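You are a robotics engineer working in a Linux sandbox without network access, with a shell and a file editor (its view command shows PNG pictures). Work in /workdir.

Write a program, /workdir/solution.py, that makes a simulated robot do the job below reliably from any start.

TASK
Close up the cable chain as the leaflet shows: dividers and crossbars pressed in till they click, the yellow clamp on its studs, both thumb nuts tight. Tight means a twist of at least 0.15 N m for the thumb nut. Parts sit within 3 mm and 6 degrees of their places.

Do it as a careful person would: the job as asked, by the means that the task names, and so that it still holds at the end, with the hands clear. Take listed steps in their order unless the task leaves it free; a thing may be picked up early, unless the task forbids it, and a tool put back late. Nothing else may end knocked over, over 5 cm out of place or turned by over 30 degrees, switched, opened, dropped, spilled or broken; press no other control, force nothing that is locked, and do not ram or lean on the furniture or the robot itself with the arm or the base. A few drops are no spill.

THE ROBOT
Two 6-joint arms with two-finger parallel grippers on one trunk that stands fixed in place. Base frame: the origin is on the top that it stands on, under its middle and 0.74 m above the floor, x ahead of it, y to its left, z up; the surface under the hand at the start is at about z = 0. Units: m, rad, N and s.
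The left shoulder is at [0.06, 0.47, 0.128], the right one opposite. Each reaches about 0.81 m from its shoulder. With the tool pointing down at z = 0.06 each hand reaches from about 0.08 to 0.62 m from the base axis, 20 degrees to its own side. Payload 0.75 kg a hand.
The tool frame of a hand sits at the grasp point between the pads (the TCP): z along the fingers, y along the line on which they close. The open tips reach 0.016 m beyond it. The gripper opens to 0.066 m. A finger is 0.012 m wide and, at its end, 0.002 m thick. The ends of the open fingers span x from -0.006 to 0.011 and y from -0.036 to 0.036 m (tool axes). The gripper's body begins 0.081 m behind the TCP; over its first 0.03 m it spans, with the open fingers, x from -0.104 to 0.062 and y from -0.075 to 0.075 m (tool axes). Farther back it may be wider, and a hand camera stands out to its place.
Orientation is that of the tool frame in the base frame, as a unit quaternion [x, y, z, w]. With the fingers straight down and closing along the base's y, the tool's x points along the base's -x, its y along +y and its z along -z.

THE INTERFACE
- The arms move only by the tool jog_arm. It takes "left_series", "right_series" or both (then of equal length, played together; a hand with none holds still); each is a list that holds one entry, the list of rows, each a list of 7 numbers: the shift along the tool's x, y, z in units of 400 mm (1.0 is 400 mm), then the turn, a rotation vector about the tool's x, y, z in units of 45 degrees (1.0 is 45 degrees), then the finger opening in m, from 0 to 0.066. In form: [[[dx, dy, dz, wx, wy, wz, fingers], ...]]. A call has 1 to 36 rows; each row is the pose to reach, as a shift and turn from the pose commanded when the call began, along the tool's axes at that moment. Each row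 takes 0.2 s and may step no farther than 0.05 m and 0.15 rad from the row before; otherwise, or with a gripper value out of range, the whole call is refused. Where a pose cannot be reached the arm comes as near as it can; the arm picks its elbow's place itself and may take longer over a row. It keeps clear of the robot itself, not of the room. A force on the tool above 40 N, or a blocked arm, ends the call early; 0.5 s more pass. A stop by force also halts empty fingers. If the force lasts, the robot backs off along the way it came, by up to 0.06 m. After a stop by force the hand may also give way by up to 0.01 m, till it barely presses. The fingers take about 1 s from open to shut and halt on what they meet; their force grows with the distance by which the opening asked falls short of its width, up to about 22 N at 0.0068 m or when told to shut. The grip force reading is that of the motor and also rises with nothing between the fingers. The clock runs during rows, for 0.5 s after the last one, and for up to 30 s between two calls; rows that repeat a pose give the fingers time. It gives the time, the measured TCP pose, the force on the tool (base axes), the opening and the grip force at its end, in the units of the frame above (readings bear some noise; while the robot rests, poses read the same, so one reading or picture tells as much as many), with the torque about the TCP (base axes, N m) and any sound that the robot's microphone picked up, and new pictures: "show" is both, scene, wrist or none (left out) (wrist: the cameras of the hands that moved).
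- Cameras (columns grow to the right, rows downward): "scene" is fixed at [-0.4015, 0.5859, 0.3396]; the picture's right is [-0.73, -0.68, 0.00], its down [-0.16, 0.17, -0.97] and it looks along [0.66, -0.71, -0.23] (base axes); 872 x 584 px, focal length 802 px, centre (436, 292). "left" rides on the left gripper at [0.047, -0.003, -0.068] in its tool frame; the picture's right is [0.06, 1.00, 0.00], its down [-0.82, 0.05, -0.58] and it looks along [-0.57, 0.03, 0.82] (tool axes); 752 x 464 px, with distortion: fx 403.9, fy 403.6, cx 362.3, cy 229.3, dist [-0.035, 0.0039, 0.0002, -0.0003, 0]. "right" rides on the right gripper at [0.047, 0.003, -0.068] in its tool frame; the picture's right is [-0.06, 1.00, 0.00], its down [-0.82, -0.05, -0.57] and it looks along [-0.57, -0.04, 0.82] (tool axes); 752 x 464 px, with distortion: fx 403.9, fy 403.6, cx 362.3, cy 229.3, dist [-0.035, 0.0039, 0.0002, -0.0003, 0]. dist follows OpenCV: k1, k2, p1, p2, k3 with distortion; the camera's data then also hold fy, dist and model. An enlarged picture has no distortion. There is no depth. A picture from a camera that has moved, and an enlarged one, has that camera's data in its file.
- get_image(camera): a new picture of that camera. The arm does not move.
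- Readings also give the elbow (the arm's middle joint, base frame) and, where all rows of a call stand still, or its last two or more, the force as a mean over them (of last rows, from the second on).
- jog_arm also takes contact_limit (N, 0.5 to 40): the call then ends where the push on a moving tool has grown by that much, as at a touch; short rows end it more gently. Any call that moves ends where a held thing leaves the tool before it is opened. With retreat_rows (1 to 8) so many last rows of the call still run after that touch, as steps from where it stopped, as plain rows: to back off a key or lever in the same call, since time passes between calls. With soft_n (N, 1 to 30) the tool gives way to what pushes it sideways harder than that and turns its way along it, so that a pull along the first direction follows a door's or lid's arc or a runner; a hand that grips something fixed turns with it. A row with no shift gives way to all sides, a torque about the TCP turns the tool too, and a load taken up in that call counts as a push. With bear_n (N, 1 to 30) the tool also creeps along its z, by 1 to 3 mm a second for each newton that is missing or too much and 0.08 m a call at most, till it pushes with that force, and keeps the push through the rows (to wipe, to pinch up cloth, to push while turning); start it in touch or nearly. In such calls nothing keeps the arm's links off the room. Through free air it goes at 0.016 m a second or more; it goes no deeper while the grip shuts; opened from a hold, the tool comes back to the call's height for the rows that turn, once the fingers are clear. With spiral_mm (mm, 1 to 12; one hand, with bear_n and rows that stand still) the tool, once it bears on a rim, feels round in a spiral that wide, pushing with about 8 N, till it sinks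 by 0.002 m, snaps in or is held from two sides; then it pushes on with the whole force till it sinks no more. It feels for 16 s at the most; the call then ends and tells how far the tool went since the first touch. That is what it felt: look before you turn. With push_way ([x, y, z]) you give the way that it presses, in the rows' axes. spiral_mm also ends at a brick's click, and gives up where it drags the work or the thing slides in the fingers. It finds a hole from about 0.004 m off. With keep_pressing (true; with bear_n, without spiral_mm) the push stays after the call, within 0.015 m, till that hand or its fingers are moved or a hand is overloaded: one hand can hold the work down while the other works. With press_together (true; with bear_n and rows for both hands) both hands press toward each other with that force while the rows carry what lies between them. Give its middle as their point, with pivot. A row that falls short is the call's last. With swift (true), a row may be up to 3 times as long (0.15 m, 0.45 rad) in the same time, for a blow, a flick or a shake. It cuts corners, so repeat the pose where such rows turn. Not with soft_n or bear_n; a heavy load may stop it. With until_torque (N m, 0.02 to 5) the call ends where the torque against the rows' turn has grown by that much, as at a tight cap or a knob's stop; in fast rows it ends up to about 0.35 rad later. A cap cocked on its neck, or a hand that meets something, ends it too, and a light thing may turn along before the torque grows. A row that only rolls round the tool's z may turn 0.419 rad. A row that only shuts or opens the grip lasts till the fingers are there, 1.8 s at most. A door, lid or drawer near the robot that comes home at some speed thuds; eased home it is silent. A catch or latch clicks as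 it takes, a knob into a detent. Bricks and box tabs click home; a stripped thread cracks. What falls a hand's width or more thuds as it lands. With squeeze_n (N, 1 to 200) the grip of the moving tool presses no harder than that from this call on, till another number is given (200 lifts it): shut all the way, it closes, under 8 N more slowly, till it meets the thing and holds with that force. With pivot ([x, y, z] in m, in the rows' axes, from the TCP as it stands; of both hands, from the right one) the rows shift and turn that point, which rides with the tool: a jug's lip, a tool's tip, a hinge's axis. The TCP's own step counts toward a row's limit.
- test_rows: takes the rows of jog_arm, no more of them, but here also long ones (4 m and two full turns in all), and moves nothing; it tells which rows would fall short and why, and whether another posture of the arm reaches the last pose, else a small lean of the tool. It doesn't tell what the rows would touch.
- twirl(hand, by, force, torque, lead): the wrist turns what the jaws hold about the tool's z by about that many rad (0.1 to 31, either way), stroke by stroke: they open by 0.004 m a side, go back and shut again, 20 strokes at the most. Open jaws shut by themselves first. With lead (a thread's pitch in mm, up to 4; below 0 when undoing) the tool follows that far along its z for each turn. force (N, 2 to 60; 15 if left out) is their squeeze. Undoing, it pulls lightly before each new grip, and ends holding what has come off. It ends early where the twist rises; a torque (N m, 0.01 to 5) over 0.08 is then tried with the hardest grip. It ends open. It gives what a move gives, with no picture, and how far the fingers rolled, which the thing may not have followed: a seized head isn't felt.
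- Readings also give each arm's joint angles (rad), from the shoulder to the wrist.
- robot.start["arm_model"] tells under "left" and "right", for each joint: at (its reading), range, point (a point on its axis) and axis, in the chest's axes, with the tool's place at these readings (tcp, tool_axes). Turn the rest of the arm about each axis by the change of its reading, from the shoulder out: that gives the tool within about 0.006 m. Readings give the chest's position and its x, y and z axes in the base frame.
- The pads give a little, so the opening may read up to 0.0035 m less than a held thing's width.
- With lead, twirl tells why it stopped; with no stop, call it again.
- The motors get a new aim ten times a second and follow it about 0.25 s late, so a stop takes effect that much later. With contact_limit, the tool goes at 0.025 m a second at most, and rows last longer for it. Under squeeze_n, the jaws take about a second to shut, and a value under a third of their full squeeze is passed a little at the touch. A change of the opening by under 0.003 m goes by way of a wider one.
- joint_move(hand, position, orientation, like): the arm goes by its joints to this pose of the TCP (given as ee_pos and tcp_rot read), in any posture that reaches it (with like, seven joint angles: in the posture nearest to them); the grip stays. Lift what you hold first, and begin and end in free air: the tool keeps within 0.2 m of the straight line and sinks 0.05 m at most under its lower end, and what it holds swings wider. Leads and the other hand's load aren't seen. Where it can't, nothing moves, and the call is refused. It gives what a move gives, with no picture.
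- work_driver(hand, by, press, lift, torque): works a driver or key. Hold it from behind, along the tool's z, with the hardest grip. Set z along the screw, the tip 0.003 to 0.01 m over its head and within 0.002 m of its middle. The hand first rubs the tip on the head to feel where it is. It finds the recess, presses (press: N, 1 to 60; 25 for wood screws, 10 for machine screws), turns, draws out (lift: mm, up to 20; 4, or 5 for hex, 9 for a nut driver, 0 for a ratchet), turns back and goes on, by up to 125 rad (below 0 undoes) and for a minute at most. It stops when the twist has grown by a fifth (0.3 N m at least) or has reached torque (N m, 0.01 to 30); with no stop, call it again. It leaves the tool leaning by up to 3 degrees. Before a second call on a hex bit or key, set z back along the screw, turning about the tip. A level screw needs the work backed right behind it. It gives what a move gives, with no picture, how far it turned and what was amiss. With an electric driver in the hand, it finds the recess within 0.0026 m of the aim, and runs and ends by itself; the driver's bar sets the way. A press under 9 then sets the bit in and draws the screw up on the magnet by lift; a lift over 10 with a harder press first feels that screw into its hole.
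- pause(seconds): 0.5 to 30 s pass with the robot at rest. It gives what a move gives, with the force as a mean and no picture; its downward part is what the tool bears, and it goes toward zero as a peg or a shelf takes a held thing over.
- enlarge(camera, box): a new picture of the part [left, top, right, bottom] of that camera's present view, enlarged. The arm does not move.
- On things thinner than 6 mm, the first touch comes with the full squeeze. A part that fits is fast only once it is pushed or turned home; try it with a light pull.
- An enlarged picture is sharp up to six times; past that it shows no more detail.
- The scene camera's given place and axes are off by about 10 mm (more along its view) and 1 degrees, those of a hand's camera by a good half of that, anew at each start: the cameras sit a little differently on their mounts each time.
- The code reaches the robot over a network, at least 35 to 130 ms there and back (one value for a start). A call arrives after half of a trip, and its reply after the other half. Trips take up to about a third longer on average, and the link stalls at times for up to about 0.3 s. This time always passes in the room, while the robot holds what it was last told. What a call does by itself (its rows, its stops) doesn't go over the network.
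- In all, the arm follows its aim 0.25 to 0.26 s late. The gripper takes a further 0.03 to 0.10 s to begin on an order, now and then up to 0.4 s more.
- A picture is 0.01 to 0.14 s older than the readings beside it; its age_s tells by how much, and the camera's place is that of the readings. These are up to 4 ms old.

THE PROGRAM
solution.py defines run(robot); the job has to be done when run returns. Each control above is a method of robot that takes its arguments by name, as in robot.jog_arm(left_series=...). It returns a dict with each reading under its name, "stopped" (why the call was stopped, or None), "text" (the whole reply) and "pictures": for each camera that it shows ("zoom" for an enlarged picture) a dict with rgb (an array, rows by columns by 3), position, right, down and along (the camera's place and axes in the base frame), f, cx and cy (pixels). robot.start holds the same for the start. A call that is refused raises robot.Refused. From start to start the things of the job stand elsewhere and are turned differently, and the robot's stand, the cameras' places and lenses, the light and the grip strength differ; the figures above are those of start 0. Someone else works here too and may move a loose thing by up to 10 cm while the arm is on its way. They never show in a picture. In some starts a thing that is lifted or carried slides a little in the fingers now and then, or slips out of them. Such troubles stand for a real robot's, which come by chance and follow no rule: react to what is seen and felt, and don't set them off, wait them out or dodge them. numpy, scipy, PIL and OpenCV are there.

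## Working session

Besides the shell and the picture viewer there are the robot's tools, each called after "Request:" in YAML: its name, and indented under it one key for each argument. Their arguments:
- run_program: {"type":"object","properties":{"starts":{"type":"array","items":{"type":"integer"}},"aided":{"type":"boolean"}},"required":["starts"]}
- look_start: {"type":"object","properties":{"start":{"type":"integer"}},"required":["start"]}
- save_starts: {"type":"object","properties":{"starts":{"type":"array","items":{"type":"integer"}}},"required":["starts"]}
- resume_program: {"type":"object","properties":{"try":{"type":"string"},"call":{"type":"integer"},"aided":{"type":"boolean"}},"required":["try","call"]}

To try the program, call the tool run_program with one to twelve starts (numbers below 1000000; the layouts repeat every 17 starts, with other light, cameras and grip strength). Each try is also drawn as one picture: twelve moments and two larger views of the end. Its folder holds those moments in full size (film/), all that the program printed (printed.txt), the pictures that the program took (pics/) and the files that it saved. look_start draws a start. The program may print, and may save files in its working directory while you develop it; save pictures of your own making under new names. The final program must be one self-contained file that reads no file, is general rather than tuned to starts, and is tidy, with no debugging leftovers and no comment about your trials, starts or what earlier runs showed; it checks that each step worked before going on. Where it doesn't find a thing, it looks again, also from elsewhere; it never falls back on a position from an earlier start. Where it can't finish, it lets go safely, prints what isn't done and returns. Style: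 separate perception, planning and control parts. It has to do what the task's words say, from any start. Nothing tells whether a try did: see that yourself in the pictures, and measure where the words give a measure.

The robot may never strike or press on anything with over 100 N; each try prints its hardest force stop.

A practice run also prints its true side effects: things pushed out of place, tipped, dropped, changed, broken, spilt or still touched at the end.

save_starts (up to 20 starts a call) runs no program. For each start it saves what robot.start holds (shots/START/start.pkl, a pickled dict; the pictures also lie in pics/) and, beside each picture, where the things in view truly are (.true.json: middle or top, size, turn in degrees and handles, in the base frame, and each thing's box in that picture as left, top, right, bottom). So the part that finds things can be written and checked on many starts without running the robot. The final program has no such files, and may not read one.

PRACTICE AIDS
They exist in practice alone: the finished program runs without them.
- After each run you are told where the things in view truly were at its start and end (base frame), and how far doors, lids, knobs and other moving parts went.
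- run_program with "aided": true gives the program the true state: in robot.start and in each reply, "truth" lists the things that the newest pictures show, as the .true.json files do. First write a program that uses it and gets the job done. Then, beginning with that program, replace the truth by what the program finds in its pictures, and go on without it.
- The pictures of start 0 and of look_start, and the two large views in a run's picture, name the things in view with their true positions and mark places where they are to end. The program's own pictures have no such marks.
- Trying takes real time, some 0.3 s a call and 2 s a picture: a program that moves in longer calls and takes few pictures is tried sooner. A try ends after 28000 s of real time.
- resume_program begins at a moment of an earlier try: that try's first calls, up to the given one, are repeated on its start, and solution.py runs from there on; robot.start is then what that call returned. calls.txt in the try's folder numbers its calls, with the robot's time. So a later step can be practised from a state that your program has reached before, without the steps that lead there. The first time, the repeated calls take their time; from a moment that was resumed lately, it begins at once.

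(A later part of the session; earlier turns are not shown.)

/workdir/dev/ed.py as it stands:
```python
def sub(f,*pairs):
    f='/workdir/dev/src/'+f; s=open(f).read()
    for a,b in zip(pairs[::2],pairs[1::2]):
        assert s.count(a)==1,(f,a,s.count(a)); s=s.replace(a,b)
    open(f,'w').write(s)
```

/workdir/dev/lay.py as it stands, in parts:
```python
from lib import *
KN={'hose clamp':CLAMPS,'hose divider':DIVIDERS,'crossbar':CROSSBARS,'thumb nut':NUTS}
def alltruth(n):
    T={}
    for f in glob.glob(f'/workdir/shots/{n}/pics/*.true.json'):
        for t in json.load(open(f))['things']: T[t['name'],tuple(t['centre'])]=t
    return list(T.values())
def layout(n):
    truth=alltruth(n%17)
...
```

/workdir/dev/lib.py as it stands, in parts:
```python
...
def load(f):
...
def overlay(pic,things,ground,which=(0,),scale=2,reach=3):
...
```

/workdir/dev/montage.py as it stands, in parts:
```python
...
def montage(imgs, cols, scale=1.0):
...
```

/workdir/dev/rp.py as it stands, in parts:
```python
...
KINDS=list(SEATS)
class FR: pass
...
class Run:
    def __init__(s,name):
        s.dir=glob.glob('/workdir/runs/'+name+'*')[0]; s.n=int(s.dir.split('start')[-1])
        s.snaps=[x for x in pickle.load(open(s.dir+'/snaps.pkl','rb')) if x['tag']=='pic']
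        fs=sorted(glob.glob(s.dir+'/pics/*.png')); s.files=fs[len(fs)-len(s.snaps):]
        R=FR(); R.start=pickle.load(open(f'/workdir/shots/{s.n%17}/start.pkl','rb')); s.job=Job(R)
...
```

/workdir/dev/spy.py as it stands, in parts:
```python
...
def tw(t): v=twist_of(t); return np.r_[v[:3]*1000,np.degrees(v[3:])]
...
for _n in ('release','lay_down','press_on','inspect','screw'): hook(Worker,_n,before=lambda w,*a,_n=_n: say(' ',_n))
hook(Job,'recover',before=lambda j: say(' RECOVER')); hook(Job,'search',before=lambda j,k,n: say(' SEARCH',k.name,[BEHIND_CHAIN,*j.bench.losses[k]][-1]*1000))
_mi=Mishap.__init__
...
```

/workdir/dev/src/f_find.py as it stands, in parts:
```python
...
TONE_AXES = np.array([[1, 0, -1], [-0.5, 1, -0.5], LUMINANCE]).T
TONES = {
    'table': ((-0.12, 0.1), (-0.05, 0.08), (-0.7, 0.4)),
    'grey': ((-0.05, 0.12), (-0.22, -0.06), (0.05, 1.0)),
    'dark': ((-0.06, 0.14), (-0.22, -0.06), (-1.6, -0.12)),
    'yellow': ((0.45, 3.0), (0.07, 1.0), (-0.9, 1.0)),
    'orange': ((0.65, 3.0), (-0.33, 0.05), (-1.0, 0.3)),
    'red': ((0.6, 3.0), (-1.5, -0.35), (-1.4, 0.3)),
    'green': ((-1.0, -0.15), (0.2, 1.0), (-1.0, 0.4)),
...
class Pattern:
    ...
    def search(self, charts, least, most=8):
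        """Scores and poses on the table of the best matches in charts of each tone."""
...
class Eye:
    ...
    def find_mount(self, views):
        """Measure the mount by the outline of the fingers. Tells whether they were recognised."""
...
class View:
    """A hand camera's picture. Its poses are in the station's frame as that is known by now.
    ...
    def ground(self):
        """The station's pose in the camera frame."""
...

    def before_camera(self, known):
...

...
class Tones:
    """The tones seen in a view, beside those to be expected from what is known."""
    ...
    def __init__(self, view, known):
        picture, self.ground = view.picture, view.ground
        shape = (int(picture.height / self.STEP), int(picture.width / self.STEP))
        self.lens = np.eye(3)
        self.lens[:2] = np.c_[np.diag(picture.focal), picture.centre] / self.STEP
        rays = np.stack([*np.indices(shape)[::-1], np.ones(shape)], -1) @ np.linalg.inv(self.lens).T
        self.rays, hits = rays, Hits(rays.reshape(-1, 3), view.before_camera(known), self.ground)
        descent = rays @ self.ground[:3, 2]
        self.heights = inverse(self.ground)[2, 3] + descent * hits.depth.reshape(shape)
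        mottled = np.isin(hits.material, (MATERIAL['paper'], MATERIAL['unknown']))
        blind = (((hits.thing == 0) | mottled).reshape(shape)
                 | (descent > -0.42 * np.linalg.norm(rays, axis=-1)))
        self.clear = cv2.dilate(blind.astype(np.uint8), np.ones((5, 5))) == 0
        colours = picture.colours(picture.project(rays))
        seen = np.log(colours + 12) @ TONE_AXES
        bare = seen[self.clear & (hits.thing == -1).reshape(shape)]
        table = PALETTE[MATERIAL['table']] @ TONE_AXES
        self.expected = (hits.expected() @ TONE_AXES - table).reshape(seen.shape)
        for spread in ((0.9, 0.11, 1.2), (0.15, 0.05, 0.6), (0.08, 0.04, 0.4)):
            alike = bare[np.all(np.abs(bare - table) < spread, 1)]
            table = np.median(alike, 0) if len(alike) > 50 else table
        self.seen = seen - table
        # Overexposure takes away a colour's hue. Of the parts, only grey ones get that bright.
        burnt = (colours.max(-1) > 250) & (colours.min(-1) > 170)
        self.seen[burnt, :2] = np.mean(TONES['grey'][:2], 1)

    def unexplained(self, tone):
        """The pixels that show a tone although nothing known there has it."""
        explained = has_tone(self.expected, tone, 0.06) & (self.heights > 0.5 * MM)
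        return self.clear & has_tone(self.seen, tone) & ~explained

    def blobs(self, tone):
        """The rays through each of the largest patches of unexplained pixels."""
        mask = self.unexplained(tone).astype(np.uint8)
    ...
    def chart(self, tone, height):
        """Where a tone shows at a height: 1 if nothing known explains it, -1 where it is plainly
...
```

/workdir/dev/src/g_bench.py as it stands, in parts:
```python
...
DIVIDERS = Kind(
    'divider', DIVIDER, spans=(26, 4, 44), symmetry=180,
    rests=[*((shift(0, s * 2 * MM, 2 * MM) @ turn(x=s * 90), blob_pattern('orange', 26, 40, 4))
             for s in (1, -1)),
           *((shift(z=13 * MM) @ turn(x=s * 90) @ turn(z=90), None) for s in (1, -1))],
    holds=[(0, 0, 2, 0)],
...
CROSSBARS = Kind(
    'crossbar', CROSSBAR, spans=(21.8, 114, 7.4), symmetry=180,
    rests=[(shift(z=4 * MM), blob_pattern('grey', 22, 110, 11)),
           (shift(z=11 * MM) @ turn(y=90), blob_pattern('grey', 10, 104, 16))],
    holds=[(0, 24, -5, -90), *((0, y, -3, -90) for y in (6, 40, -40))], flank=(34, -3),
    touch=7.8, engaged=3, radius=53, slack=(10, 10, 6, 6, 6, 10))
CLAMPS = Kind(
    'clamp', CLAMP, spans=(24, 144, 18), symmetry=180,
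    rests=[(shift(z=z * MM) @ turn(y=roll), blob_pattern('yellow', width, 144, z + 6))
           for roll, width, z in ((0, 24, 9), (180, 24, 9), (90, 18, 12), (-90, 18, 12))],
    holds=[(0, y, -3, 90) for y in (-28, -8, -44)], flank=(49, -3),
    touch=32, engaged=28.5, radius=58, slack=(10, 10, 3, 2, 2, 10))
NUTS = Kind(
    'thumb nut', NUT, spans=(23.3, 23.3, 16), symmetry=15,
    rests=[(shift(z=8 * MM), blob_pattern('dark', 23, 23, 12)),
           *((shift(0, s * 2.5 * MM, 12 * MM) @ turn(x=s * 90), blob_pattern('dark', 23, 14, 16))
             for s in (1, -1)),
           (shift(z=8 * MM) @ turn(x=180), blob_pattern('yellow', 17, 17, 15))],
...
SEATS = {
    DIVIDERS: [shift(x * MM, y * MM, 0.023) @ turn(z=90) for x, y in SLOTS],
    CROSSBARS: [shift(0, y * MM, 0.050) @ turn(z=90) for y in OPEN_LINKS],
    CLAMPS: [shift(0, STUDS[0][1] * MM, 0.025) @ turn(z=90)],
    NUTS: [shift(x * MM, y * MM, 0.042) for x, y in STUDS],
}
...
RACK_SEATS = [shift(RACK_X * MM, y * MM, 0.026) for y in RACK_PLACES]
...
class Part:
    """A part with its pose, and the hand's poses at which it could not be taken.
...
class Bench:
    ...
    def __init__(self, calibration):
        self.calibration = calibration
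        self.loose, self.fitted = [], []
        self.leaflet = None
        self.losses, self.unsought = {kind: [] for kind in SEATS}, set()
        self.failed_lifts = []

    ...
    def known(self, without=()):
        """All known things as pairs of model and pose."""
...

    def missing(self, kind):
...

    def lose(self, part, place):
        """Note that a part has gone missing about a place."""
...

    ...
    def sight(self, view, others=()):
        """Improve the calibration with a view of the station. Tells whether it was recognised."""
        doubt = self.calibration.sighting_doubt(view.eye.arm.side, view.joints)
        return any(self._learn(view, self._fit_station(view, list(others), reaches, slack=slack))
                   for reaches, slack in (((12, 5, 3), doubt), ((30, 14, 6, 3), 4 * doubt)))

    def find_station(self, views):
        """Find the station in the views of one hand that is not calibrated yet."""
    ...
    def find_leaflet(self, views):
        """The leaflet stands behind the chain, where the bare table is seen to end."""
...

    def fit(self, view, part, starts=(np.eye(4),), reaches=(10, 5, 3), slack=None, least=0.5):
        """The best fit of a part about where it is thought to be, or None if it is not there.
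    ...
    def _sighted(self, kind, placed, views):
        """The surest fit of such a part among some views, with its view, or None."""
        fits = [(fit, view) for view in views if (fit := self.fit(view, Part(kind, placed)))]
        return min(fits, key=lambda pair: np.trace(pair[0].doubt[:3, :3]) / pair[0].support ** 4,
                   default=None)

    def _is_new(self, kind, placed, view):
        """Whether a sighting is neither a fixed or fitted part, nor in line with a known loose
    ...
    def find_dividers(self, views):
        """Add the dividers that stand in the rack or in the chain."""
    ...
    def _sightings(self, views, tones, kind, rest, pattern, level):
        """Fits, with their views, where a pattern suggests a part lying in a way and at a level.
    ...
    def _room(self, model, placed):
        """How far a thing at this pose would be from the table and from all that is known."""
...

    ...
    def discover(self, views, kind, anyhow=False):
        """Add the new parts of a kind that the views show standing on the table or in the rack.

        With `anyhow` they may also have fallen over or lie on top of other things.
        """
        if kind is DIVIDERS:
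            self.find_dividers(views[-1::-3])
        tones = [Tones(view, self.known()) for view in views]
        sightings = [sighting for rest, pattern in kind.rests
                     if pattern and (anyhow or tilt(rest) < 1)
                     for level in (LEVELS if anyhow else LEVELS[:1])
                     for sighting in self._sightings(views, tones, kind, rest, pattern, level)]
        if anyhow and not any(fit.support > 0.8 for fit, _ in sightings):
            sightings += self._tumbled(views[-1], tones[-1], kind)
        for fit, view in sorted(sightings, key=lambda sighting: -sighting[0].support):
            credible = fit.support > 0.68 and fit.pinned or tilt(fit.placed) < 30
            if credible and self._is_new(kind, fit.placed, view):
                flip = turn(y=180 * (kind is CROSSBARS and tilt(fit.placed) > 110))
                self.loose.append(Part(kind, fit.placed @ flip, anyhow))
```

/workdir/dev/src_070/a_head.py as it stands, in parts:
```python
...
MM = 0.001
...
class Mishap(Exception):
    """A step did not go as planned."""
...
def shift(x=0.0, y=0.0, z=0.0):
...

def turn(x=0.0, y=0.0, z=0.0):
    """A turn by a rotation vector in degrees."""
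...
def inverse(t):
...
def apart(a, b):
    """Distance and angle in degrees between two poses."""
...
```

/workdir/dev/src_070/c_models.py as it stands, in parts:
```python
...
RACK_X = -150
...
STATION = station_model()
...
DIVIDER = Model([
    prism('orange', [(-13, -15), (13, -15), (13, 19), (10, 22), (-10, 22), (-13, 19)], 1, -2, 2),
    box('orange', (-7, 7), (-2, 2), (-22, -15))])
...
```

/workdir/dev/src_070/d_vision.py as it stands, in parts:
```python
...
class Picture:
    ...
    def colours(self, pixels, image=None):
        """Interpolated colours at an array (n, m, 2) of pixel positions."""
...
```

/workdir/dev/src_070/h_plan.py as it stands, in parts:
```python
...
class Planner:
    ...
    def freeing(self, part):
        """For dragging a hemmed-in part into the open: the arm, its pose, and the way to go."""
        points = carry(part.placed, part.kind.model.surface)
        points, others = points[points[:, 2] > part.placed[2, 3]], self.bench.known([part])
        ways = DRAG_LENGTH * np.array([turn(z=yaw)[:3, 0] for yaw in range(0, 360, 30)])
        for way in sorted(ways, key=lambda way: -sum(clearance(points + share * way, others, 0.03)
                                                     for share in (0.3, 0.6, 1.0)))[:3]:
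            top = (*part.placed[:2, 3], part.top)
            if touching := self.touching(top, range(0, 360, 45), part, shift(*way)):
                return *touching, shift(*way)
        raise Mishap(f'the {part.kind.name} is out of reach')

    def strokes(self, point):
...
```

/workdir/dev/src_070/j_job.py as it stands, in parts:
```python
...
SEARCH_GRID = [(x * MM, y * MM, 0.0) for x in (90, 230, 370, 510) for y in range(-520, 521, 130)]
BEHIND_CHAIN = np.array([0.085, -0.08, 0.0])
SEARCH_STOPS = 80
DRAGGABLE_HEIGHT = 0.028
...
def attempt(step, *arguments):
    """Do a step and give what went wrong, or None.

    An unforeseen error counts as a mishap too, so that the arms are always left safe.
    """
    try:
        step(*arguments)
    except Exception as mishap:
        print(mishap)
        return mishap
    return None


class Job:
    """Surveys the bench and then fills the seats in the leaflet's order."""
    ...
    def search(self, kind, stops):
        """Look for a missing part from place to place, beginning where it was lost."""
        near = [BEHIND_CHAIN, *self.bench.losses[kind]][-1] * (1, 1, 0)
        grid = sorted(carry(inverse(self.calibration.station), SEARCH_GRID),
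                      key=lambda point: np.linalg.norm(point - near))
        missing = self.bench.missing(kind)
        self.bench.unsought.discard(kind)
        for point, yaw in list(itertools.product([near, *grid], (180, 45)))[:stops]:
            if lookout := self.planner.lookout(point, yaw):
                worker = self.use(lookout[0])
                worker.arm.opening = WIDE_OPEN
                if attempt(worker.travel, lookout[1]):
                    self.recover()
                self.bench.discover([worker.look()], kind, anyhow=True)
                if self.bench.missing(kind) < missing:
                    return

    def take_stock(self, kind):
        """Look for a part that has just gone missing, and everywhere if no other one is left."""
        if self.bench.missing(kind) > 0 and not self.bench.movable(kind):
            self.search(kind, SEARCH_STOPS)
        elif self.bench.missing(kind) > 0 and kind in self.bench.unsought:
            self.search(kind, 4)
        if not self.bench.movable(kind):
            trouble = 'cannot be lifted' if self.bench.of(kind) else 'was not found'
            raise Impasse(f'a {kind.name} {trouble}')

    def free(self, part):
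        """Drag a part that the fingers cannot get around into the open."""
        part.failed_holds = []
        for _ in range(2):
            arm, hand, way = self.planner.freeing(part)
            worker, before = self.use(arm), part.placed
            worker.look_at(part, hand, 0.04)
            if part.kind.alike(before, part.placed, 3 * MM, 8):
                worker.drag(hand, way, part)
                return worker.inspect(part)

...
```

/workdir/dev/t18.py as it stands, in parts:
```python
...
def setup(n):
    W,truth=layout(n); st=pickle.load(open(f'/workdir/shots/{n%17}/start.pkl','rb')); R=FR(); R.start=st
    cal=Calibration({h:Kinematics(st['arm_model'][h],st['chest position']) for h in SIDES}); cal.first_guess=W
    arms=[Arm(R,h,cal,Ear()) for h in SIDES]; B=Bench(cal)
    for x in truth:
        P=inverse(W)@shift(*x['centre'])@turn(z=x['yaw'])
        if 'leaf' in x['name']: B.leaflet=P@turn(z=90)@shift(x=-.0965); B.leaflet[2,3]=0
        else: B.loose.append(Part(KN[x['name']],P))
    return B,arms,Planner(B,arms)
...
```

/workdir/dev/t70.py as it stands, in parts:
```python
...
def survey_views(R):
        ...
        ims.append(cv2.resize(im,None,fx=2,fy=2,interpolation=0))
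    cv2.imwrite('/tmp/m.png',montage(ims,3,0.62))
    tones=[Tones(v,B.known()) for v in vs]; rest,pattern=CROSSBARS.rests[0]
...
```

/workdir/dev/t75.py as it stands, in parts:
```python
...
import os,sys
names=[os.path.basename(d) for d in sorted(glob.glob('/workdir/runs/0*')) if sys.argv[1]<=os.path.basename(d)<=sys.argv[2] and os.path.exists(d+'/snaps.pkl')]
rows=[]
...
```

```bash
cd /workdir/dev; cat > _e.py <<'E'
from ed import sub
sub('f_find.py',
"""        self.seen = seen - table
        # Overexposure takes away a colour's hue. Of the parts, only grey ones get that bright.
        burnt = (colours.max(-1) > 250) & (colours.min(-1) > 170)
        self.seen[burnt, :2] = np.mean(TONES['grey'][:2], 1)

""",
"""        self.seen = seen - table
        self._restore_hues(colours)

    def _restore_hues(self, colours):
        \"\"\"Overexposure bleaches grey and yellow things; the blue in them tells which is which.\"\"\"
        redder = self.seen @ np.linalg.inv(TONE_AXES)[:, 0] > 0.2
        clipped, bluish = colours > 250, colours[..., 2] > 215
        bleached = clipped[..., 1:].any(-1) & (clipped[..., 0] | redder)
        for tone, pixels in (('grey', bleached & bluish), ('yellow', bleached & ~bluish)):
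            self.seen[pixels, :2] = np.mean(TONES[tone][:2], 1)

""",
"""    'yellow': ((0.45, 3.0), (0.07, 1.0), (-0.9, 1.0)),
    'orange': ((0.65, 3.0), (-0.33, 0.05), (-1.0, 0.3)),
""",
"""    'yellow': ((0.3, 3.0), (0.02, 1.0), (-0.9, 1.0)),
    'orange': ((0.52, 3.0), (-0.33, 0.02), (-1.0, 0.4)),
""")
sub('g_bench.py',
"""        \"\"\"The surest fit of such a part among some views, with its view, or None.\"\"\"
        fits = [(fit, view) for view in views if (fit := self.fit(view, Part(kind, placed)))]
""",
"""        \"\"\"The surest fit among some views of such a part at rest, with its view, or None.\"\"\"
        fits = [(fit, view) for view in views if (fit := self.fit(view, Part(kind, placed)))
                and self._room(kind.model, fit.placed) < 0.01]
""")
E
python3 _e.py; python3 build.py spy.py m1.py
(OMP_NUM_THREADS=1 timeout 560 python3 t75.py 030 072 0 &  OMP_NUM_THREADS=1 timeout 560 python3 t75.py 030 072 1; wait) | head; python3 t76.py | cut -c1-130 | grep -v "^\[\[\|^ \["; cat lib.py | head -40
```

```text
built 2597
116 runs
divider 3137 share<0.5: 0.002
    071_start291 9 55 0.13 [ 0.47 -0.12  0.33] [252. 194. 146.] [131. 149. 126.]
    069_start257 9 73 0.14 [ 0.46 -0.1   0.11] [240. 206. 169.] [159. 198. 185.]
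    069_start257 9 38 0.18 [ 0.46 -0.09  0.14] [244. 215. 174.] [159. 198. 185.]
    069_start257 3 81 0.40 [ 0.51 -0.13 -0.12] [208. 166. 134.] [166. 207. 193.]
    071_start284 3 75 0.47 [ 0.52 -0.12 -0.06] [182. 134.  98.] [135. 155. 135.]
    071_start281 6 55 0.51 [ 0.53 -0.11  0.15] [232. 189. 150.] [149. 174. 161.]
    071_start291 9 56 0.55 [ 0.54 -0.13  0.22] [229. 172. 126.] [131. 149. 126.]
    071_start287 9 86 0.58 [ 0.64 -0.01 -0.22] [250. 179. 121.] [213. 233. 208.]
    038_start196 1 102 0.60 [ 0.54 -0.11 -0.04] [215. 161. 121.] [158. 183. 162.]
    071_start287 12 128 0.61 [ 0.69 -0.08 -0.23] [254. 177. 121.] [220. 243. 215.]
crossbar 2317 share<0.5: 0.011
    035_start162 6 31 0.00 [ 0.01 -0.07 -0.43] [92. 95. 93.] [143. 160. 145.]
    065_start248 9 31 0.00 [-0.   -0.06 -0.36] [106. 111. 102.] [154. 171. 149.]
    035_start165 3 30 0.07 [ 0.03 -0.08 -0.38] [113. 117. 114.] [163. 185. 168.]
    033_start145 6 45 0.11 [ 0.03 -0.08 -0.3 ] [104. 111. 108.] [139. 163. 147.]
    046_start214 2 72 0.12 [ 0.03 -0.04 -0.31] [108. 113.  96.] [145. 160. 145.]
    070_start279 3 46 0.13 [ 0.03 -0.09 -0.32] [118. 118. 108.] [158. 177. 149.]
    035_start163 9 30 0.13 [ 0.02 -0.09 -0.13] [114. 111. 101.] [124. 136. 114.]
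    071_start283 3 29 0.17 [ 0.04 -0.09 -0.28] [125. 125. 122.] [159. 180. 162.]
    064_start231 2 63 0.17 [ 0.05 -0.06 -0.32] [76. 83. 74.] [105. 125. 116.]
    065_start250 3 37 0.19 [ 0.03 -0.09 -0.27] [124. 132. 134.] [159. 188. 175.]
clamp 528 share<0.5: 0.000
    046_start221 9 140 0.81 [ 1.17  0.32 -0.82] [99. 89. 26.] [143. 172. 161.]
    069_start257 11 676 0.84 [1.65 0.51 0.16] [254. 254. 200.] [174. 217. 202.]
    065_start251 9 208 0.86 [ 1.35  0.37 -0.65] [131. 105.  23.] [139. 159. 143.]
    064_start231 12 161 0.89 [ 1.18  0.3  -0.71] [106.  90.  29.] [134. 157. 142.]
    033_start141 12 26 0.92 [ 1.    0.23 -0.65] [101.  88.  30.] [121. 146. 132.]
    035_start163 12 281 0.95 [ 1.2   0.3  -0.31] [143. 112.  27.] [110. 121. 101.]
    071_start290 11 176 0.95 [0.69 0.14 0.2 ] [248. 234. 124.] [146. 170. 152.]
    038_start197 7 1031 0.95 [1.1  0.25 0.16] [212. 186.  70.] [107. 130. 121.]
    071_start284 11 330 0.95 [0.82 0.18 0.16] [252. 230. 109.] [146. 171. 153.]
    033_start141 8 332 0.95 [0.89 0.18 0.19] [245. 223. 103.] [132. 160. 145.]
thumb nut 958 share<0.5: 0.008
    035_start166 6 29 0.00 [ 0.08 -0.04 -1.34] [30. 31. 26.] [136. 152. 137.]
    033_start137 7 142 0.09 [ 0.02 -0.12  0.06] [128. 130. 129.] [113. 132. 116.]
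    071_start283 12 40 0.12 [ 0.02 -0.05 -1.31] [33. 32. 27.] [151. 156. 132.]
    049_start219 9 34 0.26 [ 0.02 -0.05 -1.16] [40. 41. 36.] [147. 162. 142.]
    033_start137 10 115 0.28 [ 0.03 -0.11 -0.11] [125. 127. 125.] [133. 154. 137.]
    070_start270 10 33 0.36 [ 0.04 -0.06 -1.33] [33. 36. 32.] [148. 174. 155.]
    071_start285 6 54 0.37 [ 0.05 -0.05 -1.28] [25. 28. 25.] [114. 136. 121.]
    070_start274 8 37 0.46 [ 0.04 -0.05 -1.25] [25. 29. 28.] [113. 137. 126.]
    071_start287 9 56 0.52 [ 0.02 -0.06 -1.23] [57. 57. 53.] [213. 233. 208.]
    071_start281 8 50 0.58 [ 0.04 -0.11 -0.14] [119. 118. 118.] [130. 150. 136.]
import glob, json, pickle, os, sys, time
D=os.path.dirname(os.path.abspath(__file__))
for f in sorted(glob.glob(D+'/src/*.py')):
    exec(compile(open(f).read(),f,'exec'))
exec(open(D+'/geo.py').read())
from montage import montage
np.set_printoptions(precision=2,suppress=True,linewidth=220)
def load(f):
    d=json.load(open(f.replace('.png','.json'))); d['rgb']=cv2.imread(f)[:,:,::-1]; p=Picture(d); p.name=f; return p
def overlay(pic,things,ground,which=(0,),scale=2,reach=3):
    im=cv2.resize(np.clip(pic.rgb[:,:,::-1],0,255).astype(np.uint8),None,fx=scale,fy=scale,interpolation=cv2.INTER_CUBIC)
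    for w in which:
        o=Outline(pic,things,ground,w,spacing=4)
        if not len(o.points): continue
        px=pic.project(carry(things[w][1],o.points)); fo,we,_=o.match(pic,things[w][1],reach); fo=np.where(we>0,np.abs(fo),9).min(1); we=we.max(1)
        for p,e,wt in zip(px,fo,we):
            pass; c=(0,0,255) if wt==0 else (0,255,0) if e<1 else (0,255,255)
            cv2.circle(im,tuple(int(round(x*16)) for x in (p+0.5)*scale-0.5),int(16*max(1,scale*0.6)),c,-1,cv2.LINE_AA,4)
    return im
def render(pic,things,ground,step=2):
    u,v=np.meshgrid(np.arange(0,pic.width,step),np.arange(0,pic.height,step))
    h=Hits(pic.rays(np.stack([u,v],-1).reshape(-1,2)),things,ground)
    return (np.exp(h.expected())-12).reshape(u.shape+(3,))[:,:,::-1].clip(0,255).astype(np.uint8)
def tw(t): v=twist_of(t); return np.r_[v[:3]*1000,np.degrees(v[3:])]
```

```bash
cd /workdir/dev; cat > t77.py <<'E'
from rp import *
import os
def replay(name,target):
    R=Run(name); n=R.n; st=FR(); st.start=pickle.load(open(f'/workdir/shots/{n%17}/start.pkl','rb')); job=Job(st); B=job.bench; allv=[]; msg=''
    for a in (0,1):
        arm=job.arms[a]; eye=job.workers[arm].eye; vs=[]; pics=[load(R.files[p]) for p in range(6*a,6*a+6)]
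        g=1.0
        if target:
            im=np.vstack([p.rgb[::4,::4].reshape(-1,3) for p in pics]); L=np.log(im+12); gr=L[:,1]-0.5*(L[:,0]+L[:,2])
            g=target/np.median(im[(gr>0.07)&(gr<0.25)&(im.mean(1)>60)],0).max()
        for p,pic in zip(range(6*a,6*a+6),pics):
            d=R.snaps[p]['arms'][a]; arm.joints,arm.gap=d['joints'],d['gap']
            pic.rgb=np.clip(pic.rgb*g,0,255).astype(np.float32); pic.soft=cv2.GaussianBlur(pic.rgb,(0,0),0.7); vs.append(View(eye,pic))
        if not (eye.find_mount(vs[::3]) and B.find_station(vs)): return 'NO STATION '+arm.side
        allv+=vs
    B.find_leaflet(allv)
    for k in KINDS: B.discover(allv,k)
    W,truth=layout(n); T=[(KN[x['name']],inverse(W)@shift(*x['centre'])) for x in truth if x['name'] in KN]
    for p in B.loose:
        d=min(apart(P,p.placed)[0] for k,P in T if k is p.kind)
        if d>0.015: msg+=' OFF %s %s by %.0f'%(p.kind.name,(p.placed[:3,3]*1000).round(),d*1000)
    return '%s leaf %s st %s%s'%([B.missing(k) for k in KINDS],None if B.leaflet is None else (B.leaflet[:2,3]*1000-R.snaps[12]['leaflet'][:2,3]*1000).round(),(tw(inverse(W)@job.calibration.station)[:3]).round(),msg)
names=[os.path.basename(d) for d in sorted(glob.glob('/workdir/runs/0*')) if sys.argv[1]<=os.path.basename(d)<=sys.argv[2] and os.path.exists(d+'/snaps.pkl')]
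for name in names[int(sys.argv[3])::2]:
    for target in map(int,sys.argv[4].split(',')):
        try: print(name,target,replay(name,target),flush=True)
        except Exception as e: print(name,target,repr(e))
E
(OMP_NUM_THREADS=1 timeout 570 python3 t77.py 071 072 0 0,232,85 > /tmp/a0.txt &  OMP_NUM_THREADS=1 timeout 570 python3 t77.py 071 072 1 0,232,85 > /tmp/a1.txt; wait); cat /tmp/a0.txt /tmp/a1.txt | sort -k2,2n -k1,1
```

```text
071_start276 0 [0, 0, 0, 0] leaf [0. 0.] st [ 2. -1. -1.]
071_start281 0 [0, 0, 0, 0] leaf [0. 0.] st [ 0. -6.  0.]
071_start282 0 [0, 0, 0, 0] leaf [0. 0.] st [5. 3. 0.]
071_start283 0 [1, 0, 0, 0] leaf [0. 0.] st [-3. -1. -0.]
071_start284 0 [0, 0, 0, 0] leaf [0. 0.] st [ 5. -1. -1.]
071_start285 0 [0, 0, 0, 0] leaf [0. 0.] st [ 3. -1. -0.]
071_start286 0 [0, 0, 0, 0] leaf [0. 0.] st [ 3. -4. -0.]
071_start287 0 [0, 0, 0, 0] leaf [0. 0.] st [-5.  3.  1.]
071_start288 0 [0, 0, 0, 0] leaf [0. 0.] st [ 0. -3. -1.]
071_start290 0 [0, 0, 0, 0] leaf [0. 0.] st [ 5. -2.  0.]
071_start291 0 [0, 0, 0, 0] leaf [0. 0.] st [-1. -4. -1.]
071_start292 0 [0, 0, 0, 0] leaf [0. 0.] st [ 3. -2. -0.] OFF thumb nut [-270.   21.    7.] by 126
071_start276 85 [0, 1, 0, 0] leaf [0. 0.] st [ 2. -1. -1.]
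071_start281 85 [0, 0, 0, 0] leaf [0. 0.] st [-0. -5.  0.]
071_start282 85 [0, 0, 0, 0] leaf [0. 0.] st [5. 3. 0.]
071_start283 85 [1, 0, 0, 0] leaf [0. 0.] st [-3. -1. -0.]
071_start284 85 [0, 0, 0, 0] leaf [0. 0.] st [ 5. -1. -1.]
071_start285 85 [0, 0, 0, 0] leaf [0. 0.] st [ 3. -1. -0.]
071_start286 85 [0, 0, 0, 0] leaf [0. 0.] st [ 3. -4. -0.]
071_start287 85 [0, 0, 0, 0] leaf [0. 0.] st [-5.  2.  0.]
071_start288 85 [0, 0, 0, 0] leaf [0. 0.] st [ 0. -3. -1.]
071_start290 85 [0, 0, 0, 0] leaf [0. 0.] st [ 5. -2. -0.]
071_start291 85 [0, 0, 0, 0] leaf [0. 0.] st [-1. -4. -1.]
071_start292 85 [0, 0, 0, 0] leaf [0. 0.] st [ 3. -1. -0.] OFF thumb nut [-270.   21.    7.] by 126
071_start276 232 [0, 0, 0, 0] leaf [0. 0.] st [ 2. -1. -1.]
071_start281 232 [0, 0, 0, 0] leaf [0. 0.] st [-0. -6.  0.]
071_start282 232 [0, 0, 0, 0] leaf [0. 0.] st [5. 3. 0.]
071_start283 232 [1, 0, 0, 0] leaf [0. 0.] st [-3. -1. -1.]
071_start284 232 [0, 0, 0, 0] leaf [0. 2.] st [ 5. -0. -1.]
071_start285 232 [0, 0, 0, 0] leaf [0. 0.] st [ 3. -1. -0.]
071_start286 232 [0, 0, 0, 0] leaf [0. 0.] st [ 3. -4. -0.]
071_start287 232 [0, 0, 0, 0] leaf [0. 0.] st [-5.  2.  0.]
071_start288 232 [0, 0, 0, 0] leaf [0. 0.] st [ 0. -3. -1.]
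071_start290 232 [0, 0, 0, 0] leaf [0. 0.] st [ 5. -2. -0.]
071_start291 232 [0, 0, 0, 0] leaf [0. 0.] st [-1. -4. -1.]
071_start292 232 [0, 0, 0, 0] leaf [0. 0.] st [ 3. -2. -0.] OFF thumb nut [-270.   21.    7.] by 126
```

```bash
cd /workdir/dev; cat > _e.py <<'E'
from ed import sub
sub('g_bench.py',"self.find_dividers(views[-1::-3])","self.find_dividers(views)")
E
python3 _e.py; sed -i "s/if d>0.015:/if d>0.015 or p.kind is DIVIDERS and d>0.001:/" t77.py
(OMP_NUM_THREADS=1 timeout 575 python3 t77.py 046 072 0 0 > /tmp/a0.txt &  OMP_NUM_THREADS=1 timeout 575 python3 t77.py 046 072 1 0 > /tmp/a1.txt; wait); cat /tmp/a0.txt /tmp/a1.txt | wc -l; cat /tmp/a0.txt /tmp/a1.txt | grep -v "0 \[0, 0, 0, 0\] leaf [^A-Z]*$"
```

```text
71
047_start221 0 IndexError('list index out of range')
049_start224 0 [0, 0, 0, 0] leaf [0. 0.] st [ 3. -2.  0.] OFF thumb nut [-270.   21.    8.] by 126
050_start225 0 IndexError('list index out of range')
053_start225 0 IndexError('list index out of range')
055_start217 0 NO STATION left
057_start218 0 NO STATION left
059_start221 0 IndexError('list index out of range')
061_start221 0 IndexError('list index out of range')
066_start254 0 NO STATION right
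068_start254 0 NO STATION left
069_start259 0 [0, 0, 0, 0] leaf [0. 0.] st [ 2. -1. -1.] OFF clamp [  73. -100.    9.] by 16
048_start221 0 IndexError('list index out of range')
051_start225 0 IndexError('list index out of range')
054_start225 0 NO STATION left
056_start220 0 NO STATION left
058_start221 0 IndexError('list index out of range')
060_start221 0 IndexError('list index out of range')
063_start218 0 NO STATION left
064_start231 0 [0, -1, 0, 0] leaf [0. 0.] st [4. 3. 0.] OFF crossbar [434. 489.   4.] by 322
064_start241 0 [0, 0, 0, 0] leaf [0. 0.] st [ 3. -3.  0.] OFF thumb nut [-270.   21.    7.] by 126
067_start254 0 NO STATION left
069_start258 0 [0, 0, 0, 0] leaf [0. 0.] st [ 3. -2. -0.] OFF thumb nut [-270.   21.    7.] by 126
069_start266 0 [1, 0, 0, 0] leaf [0. 0.] st [-2. -1. -1.]
```

```bash
cd /workdir/dev; cat > t78.py <<'E'
from t70 import *
R=Run('064_start231'); vs,found=survey_views(R); B=R.job.bench; kind=CROSSBARS
tones=[Tones(v,B.known()) for v in vs]; ims=[]
rest,pattern=kind.rests[0]
charts=np.array([e.chart(kind.tone,pattern.height) for e in tones])
for sc,pl in pattern.search({kind.tone:np.clip(charts.sum(0),-1,1)},0.3): print(round(sc,2),tw(pl))
for f,v in B._sightings(vs,tones,kind,rest,pattern,0):
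    print('sighting',vs.index(v)+1,tw(f.placed),f.support,f.count,f.pinned)
v=vs[1]; ims.append(overlay(v.picture,[(kind.model,v.ground@shift(.434,.489,.004)@turn(z=90))]+v.before_camera(B.known()),v.ground,which=(0,),scale=1))
R=Run('069_start266'); vs,found=survey_views(R); B=R.job.bench
for s in RACK_SEATS:
    print(tw(s)[:3],[(i+1,round(f.support,2),int(f.count),round(1000*apart(f.placed,s)[0],1)) for i,v in enumerate(vs) if (f:=B.fit(v,Part(DIVIDERS,s),least=0.3))])
for i in (2,8,5):
    v=vs[i]; ims.append(overlay(v.picture,[(DIVIDER,v.ground@s) for s in RACK_SEATS]+v.before_camera(B.known()),v.ground,which=range(6),scale=1))
cv2.imwrite('/tmp/m.png',montage(ims,2))
E
python3 t78.py
```

```text
0.98 [ -7.5 330.    0.    0.    0.    0. ]
0.97 [-242.5  325.     0.     0.     0.   -10. ]
0.95 [-110.   332.5    0.     0.     0.     0. ]
0.95 [170. 295.   0.   0.   0.   0.]
0.92 [-50.  327.5   0.    0.    0.    0. ]
0.66 [427.5 402.5   0.    0.    0.    0. ]
0.62 [430.  477.5   0.    0.    0.    0. ]
0.55 [385. 375.   0.   0.   0.   0.]
sighting 1 [ -8.18 328.68  11.84  -1.09  -1.02  -3.35] 0.988125697951544 80 True
sighting 6 [-243.92  323.57    3.89   -0.55    0.2   -11.06] 0.9812427994894758 163 True
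sighting 5 [-106.93  332.76   11.36    1.45   -0.83   -0.12] 0.9899595083014217 86 True
sighting 1 [170.89 294.4    3.86  -0.62   1.57  -3.83] 0.869805736484735 161 True
sighting 1 [-52.01 326.02  11.77  -1.24  -3.93   2.6 ] 0.7828253563382327 148 True
[-150.  110.   26.] [(3, np.float64(0.97), 33, np.float64(0.4)), (4, np.float64(0.98), 20, np.float64(3.4)), (5, np.float64(0.99), 39, np.float64(1.0)), (6, np.float64(0.95), 51, np.float64(1.0))]
[-150.   66.   26.] [(3, np.float64(0.88), 47, np.float64(0.3)), (5, np.float64(0.97), 20, np.float64(0.8)), (6, np.float64(0.97), 47, np.float64(1.1))]
[-150.   22.   26.] []
[-150.  -22.   26.] [(9, np.float64(0.95), 46, np.float64(0.1)), (12, np.float64(0.99), 56, np.float64(0.4))]
[-150.  -66.   26.] [(3, np.float64(0.99), 25, np.float64(0.1)), (8, np.float64(1.0), 21, np.float64(0.8)), (9, np.float64(1.0), 32, np.float64(0.1)), (10, np.float64(0.99), 50, np.float64(0.6)), (11, np.float64(1.0), 26, np.float64(0.0)), (12, np.float64(0.96), 51, np.float64(0.2))]
[-150. -110.   26.] [(3, np.float64(1.0), 22, np.float64(0.2)), (8, np.float64(1.0), 43, np.float64(0.2)), (9, np.float64(0.92), 41, np.float64(0.3)), (10, np.float64(0.98), 46, np.float64(0.5)), (11, np.float64(0.97), 39, np.float64(0.3)), (12, np.float64(0.97), 35, np.float64(0.2))]
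```

View /tmp/m.png

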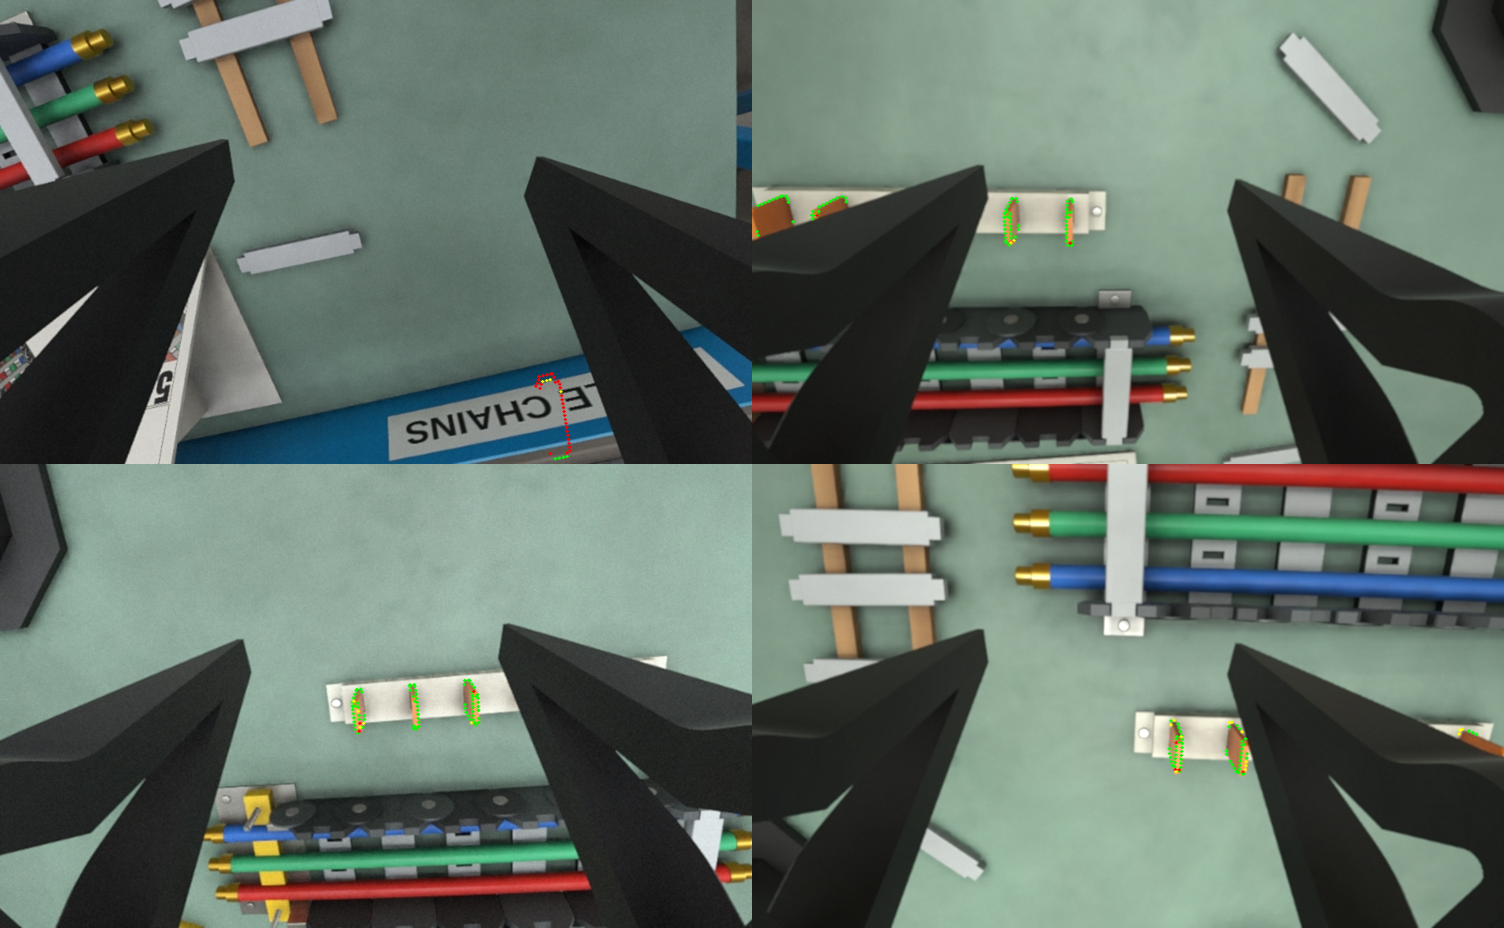

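```bash
cd /workdir/dev; cat > _e.py <<'E'
from ed import sub
sub('g_bench.py',
"            if credible and self._is_new(kind, fit.placed, view):\n",
"            if credible and self.missing(kind) > 0 and self._is_new(kind, fit.placed, view):\n",
"self.losses, self.unsought = {kind: [] for kind in SEATS}, set()",
"self.losses, self.unsought = {kind: [] for kind in SEATS}, set(SEATS)")
sub('h_plan.py',
'''        """For dragging a hemmed-in part into the open: the arm, its pose, and the way to go."""
''',
'''        """For dragging a hemmed-in part into the open: the arm, its pose, and the way to go.
        None if no arm gets at it."""
''',
'''        raise Mishap(f'the {part.kind.name} is out of reach')
''','''        return None
''')
sub('j_job.py',
"""BEHIND_CHAIN = np.array([0.085, -0.08, 0.0])
""",
"""# A search begins at the rack, at the rests, or in the blind spot between chain and leaflet.
LIKELY_PLACES = {DIVIDERS: (RACK_X * MM, 0, 0), CROSSBARS: (-0.055, 0.33, 0),
                 CLAMPS: (0.085, -0.08, 0), NUTS: (0.085, -0.08, 0)}
""",
"        near = [BEHIND_CHAIN, *self.bench.losses[kind]][-1] * (1, 1, 0)\n",
"        near = np.multiply([LIKELY_PLACES[kind], *self.bench.losses[kind]][-1], (1, 1, 0))\n",
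'''        """Look for a part that has just gone missing, and everywhere if no other one is left."""
''',
'''        """Take a short look for a missing part, and look everywhere if no other one is left."""
''',
"""            arm, hand, way = self.planner.freeing(part)
""",
"""            if (freeing := self.planner.freeing(part)) is None:
                self.bench.lose(part, part.placed[:3, 3])
                raise Mishap(f'the {part.kind.name} is out of reach')
            arm, hand, way = freeing
""")
E
python3 _e.py; sed -i 's/\[BEHIND_CHAIN,\*j.bench.losses\[k\]\]\[-1\]\*1000/np.multiply([LIKELY_PLACES[k],*j.bench.losses[k]][-1],1000)/' spy.py; grep -n BEHIND_CHAIN *.py src/*.py; python3 build.py spy.py m1.py; ./tc.sh 071_start285 360 425 "sight\|move"; ./tc.sh 071_start288 316 365 "sight" | cut -c1-130
```

```text
_e.py:17:"""BEHIND_CHAIN = np.array([0.085, -0.08, 0.0])
_e.py:23:"        near = [BEHIND_CHAIN, *self.bench.losses[kind]][-1] * (1, 1, 0)\n",
built 2603
[360 525s p71] fit clamp 0.97 240 at [ -0.5 -214.9 24.7] change [ 0.1 0.5 -0.3 0. -0. -0.3]
[360 525s p71] ===== thumb nut [ -58. -215. 42.]
[360 525s p71] approach right cost 0.1 margin 6 final True part [ -94.2 -281.5 7.7] hold [-2.5 0. -2. ] yaw 177>75 lean 0
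[362 529s p72] fit thumb nut 1.00 126 at [ -94.3 -280.8 8.4] change [ -0.2 0.7 0.7 -0. 0.8 -10.7]
[364 531s p73] fit thumb nut 1.00 192 at [ -94.6 -281. 8.8] change [-0.2 -0.2 0.4 0. 0.1 -1.3]
[368 536s p73] picked gap 22.8 [ 0.8 0. 1.2 0. -0. 0. ]
[370 540s p74] fit thumb nut 0.84 152 at [ -59.3 -214.3 81.2] change [-0.3 -0. -0.3 -0.1 0.1 0.6]
[372 542s p75] fit thumb nut 0.91 153 at [ -58.5 -213.8 63.4] change [-0. 0. 0. -0. -0.1 -0.1]
[376 546s p75] aim 4 calls [-0.5 0.3 -0. ]
[377 547s p75] sink 9.8 0N load [-0.6 -0. 13.8 -0.5 0.4 0. ] F [ 0.1 -0.3 2.2]
[378 548s p75] sink 3.0 3N load [-1. -0.5 11.8 -0.8 0.5 0. ] F [0.5 1.4 7.3]
[379 549s p75] sink 3.0 3N load [-0.8 -0.5 11.6 -0.8 0.5 -0. ] F [0. 1.3 6.8]
[381 550s p76] fit thumb nut 0.92 166 at [ -57.3 -216.7 59.8] change [ 0. -0. -0.1 -0. -0. 0. ]
[383 552s p76] aim 2 calls [-0.3 -0.2 0. ]
[384 554s p76] sink 7.3 0N load [-0.9 -1.2 12.5 -0.8 0.6 0.3] F [-3.3 -2.6 2.3]
[385 554s p76] sink 3.0 3N load [-0.8 -1. 12.2 -0.8 0.6 0.3] F [-0.1 0.4 7.7]
[387 556s p77] fit thumb nut 0.93 165 at [ -58.6 -215.4 60.7] change [-0. 0. 0. 0.1 0. 0.1]
[388 557s p77] aim 1 calls [-0.3 -0.1 0. ]
[389 558s p77] sink 8.0 0N load [-0.2 -0.9 12.3 -0.7 0.7 -0. ] F [-1. -2.4 2.1]
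[390 559s p77] sink 3.0 3N load [-0.4 -0.6 11.7 -0.8 0.7 -0. ] F [-1.5 -1.9 5.4]
[392 560s p78] fit thumb nut 0.93 175 at [ -58.8 -216.1 58.9] change [ 0. -0. -0. -0.1 0. -0.2]
[394 562s p78] aim 2 calls [-0.4 0.3 -0. ]
[395 563s p78] sink 6.0 0N load [-1.2 0.1 12.7 -0.5 0.3 -0.2] F [ 0. -0.8 4. ]
[396 564s p78] sink 3.0 3N load [-1.6 -0.1 11.8 -0.7 0.4 -0.1] F [-1. -0.8 7.5]
[397 565s p78] sink 3.0 3N load [-1.2 -0.3 11.4 -0.8 0.3 -0.1] F [-2. -3.6 5.7]
[399 566s p79] fit thumb nut 0.92 169 at [ -59.2 -214.4 61.4] change [ 0. 0. 0. 0. -0.1 0.2]
[401 569s p79] aim 2 calls [-0.3 -0.2 0. ]
[402 570s p79] sink 8.6 0N load [-1.3 -0.2 11.7 -0.7 0.7 0.1] F [-3.7 -4.1 0.7]
[403 571s p79] sink 3.0 3N load [-1.1 -0.5 11.5 -0.8 0.7 0.1] F [-0.3 -0.9 7. ]
[405 572s p80] fit thumb nut 0.92 172 at [ -58.4 -215. 61.5] change [ 0. -0. -0. -0. 0. -0.1]
[407 574s p80] aim 2 calls [ 0.2 0.4 -0. ]
[408 575s p80] sink 9.1 0N load [ 0.2 -1. 12.2 -0.6 0.2 -0.4] F [-3.1 -4.1 2.1]
[409 576s p80] sink 3.0 3N load [-0. -0.7 11.8 -0.6 0.2 -0.4] F [-1. -1.8 9.7]
[409 576s p80] MISHAP the thumb nut does not go in
[409 576s p80] RECOVER
[409 576s p80] lay_down
[411 580s p81] fit thumb nut 0.90 154 at [-149.9 -43.6 39.6] change [ 0. -0. -0. 0.1 -0.1 0.2]
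[413 582s p81] sink 2.7 1N load [-0.5 -0.4 0.4 -0.1 0.2 0.1] F [-0.7 -5.9 3.8]
[413 582s p81] release
[420 590s p81] ===== thumb nut [ -58. -215. 42.]
[420 590s p81] approach right cost 0.2 margin 6 final True part [-150.5 -44.4 19.4] hold [-2.5 0. -2. ] yaw 15>75 lean 0
[422 593s p82] fit thumb nut 0.99 118 at [-150.2 -44.8 19.1] change [ 0.3 -0.4 -0.4 -0. -0.1 -0.3]
[424 595s p83] fit thumb nut 0.94 165 at [-150.2 -44.8 19.2] change [-0. 0. 0.1 0.2 -0.1 0.2]
[316 467s p60] move l off [ 0.3 0.2 -1.3] bias [ 1. -2. 2. 1. -0. 2.]
[316 467s p60] ===== crossbar [ 0. 90. 50.]
[317 467s p60] self-collision [-107.9 334.4 23.1]
[318 467s p60] approach left cost 2.4 margin 6 final True part [-107.6 332.1 9.9] hold [ 0. 6. -3.] yaw 88>0 lean 0
[319 472s p60] move l off [-0.4 -1. 1.1] bias [-1. -2. 3. 1. -1. -3.]
[320 472s p61] fit crossbar 0.82 222 at [-107. 332.2 11. ] change [ 0.6 0.2 1.1 -3.2 1.7 2. ]
[321 474s p61] ! left hand out of reach, approached as far as the arm can: row 5 (row 5: the arm would meet the robot's body; shor
[322 475s p61] move l off [ 0.5 -1.1 12.9] bias [ 0. -4. -3. 0. 1. 0.]
[323 475s p62] fit crossbar 0.99 252 at [-107.4 334.8 10.5] change [-0.4 2.6 -0.6 -2.2 -0.4 0. ]
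[324 476s p62] ! left hand out of reach, approached as far as the arm can: row 1 (row 1: the arm would meet the robot's body; shor
[325 477s p62] MISHAP left arm is held up
[325 477s p62] RECOVER
[329 480s p62] move l off [-0.2 -0.5 0.1] bias [ 0. 1. -0. 0. 0. 0.]
[329 480s p62] ===== crossbar [ 0. 90. 50.]
[330 480s p62] self-collision [-107.5 356.3 21.3]
[331 480s p62] self-collision [-107.6 313.3 21.6]
[332 480s p62] self-collision [-107.5 359.2 21.5]
[333 480s p62] self-collision [-107.6 310.5 21.9]
[334 480s p62] self-collision [-107.5 353.6 20.7]
[335 480s p62] self-collision [-107.6 316.1 20.9]
[336 480s p62] self-collision [-107.6 338.4 23.5]
[337 480s p62] self-collision [-107.6 331.4 23.5]
[338 480s p62] self-collision [-107.6 341.2 23.6]
[339 480s p62] self-collision [-107.6 328.5 23.7]
[340 480s p62] self-collision [-107.6 335.6 22.8]
[341 480s p62] self-collision [-107.6 334.1 22.8]
[342 480s p62] self-collision [-107.5 362. 21.2]
[343 480s p62] self-collision [-107.6 307.7 21.6]
[344 480s p62] self-collision [-107.6 372.4 23.2]
[345 480s p62] self-collision [-107.6 297.4 23.8]
[346 480s p62] self-collision [-107.5 351. 19.6]
[347 480s p62] self-collision [-107.5 318.7 19.8]
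[348 480s p62] self-collision [-107.6 375.2 23.4]
[349 480s p62] self-collision [-107.6 294.5 24. ]
[350 480s p62] self-collision [-107.6 344. 23.3]
[351 480s p62] self-collision [-107.6 325.7 23.4]
[352 480s p62] self-collision [-107.6 369.6 22.6]
[353 480s p62] self-collision [-107.6 300.1 23.1]
[354 480s p62] self-collision [-107.6 292.4 23.8]
[355 480s p62] self-collision [-107.6 377.4 23.2]
[356 480s p62] self-collision [-107.6 333. 21.7]
[357 480s p62] self-collision [-107.6 336.7 21.7]
[358 480s p62] self-collision [-107.6 295.2 24. ]
[359 480s p62] self-collision [-107.6 374.5 23.4]
[361 480s p62] self-collision [-107.5 348.7 18. ]
[361 480s p62] approach left cost 5.2 margin 6 final True part [-107.4 334.8 10.5] hold [ 0. -40. -3.] yaw -90>0 lean 10
[362 493s p62] move l off [-0.5 -0.4 0.9] bias [ 0. 2. 0. 0. -1. 0.]
[363 493s p63] fit crossbar 1.00 200 at [-107. 332.8 10. ] change [ 0.4 -1.9 -0.5 -0. 1.8 -0. ]
[364 496s p63] move l off [-0.5 -0.5 -0.9] bias [ 0. 1. -1. 1. 1. -4.]
[365 496s p64] fit crossbar 0.95 203 at [-107.1 332.6 11.3] change [-0.2 -0.2 1.3 0.2 0.4 -0.1]
```

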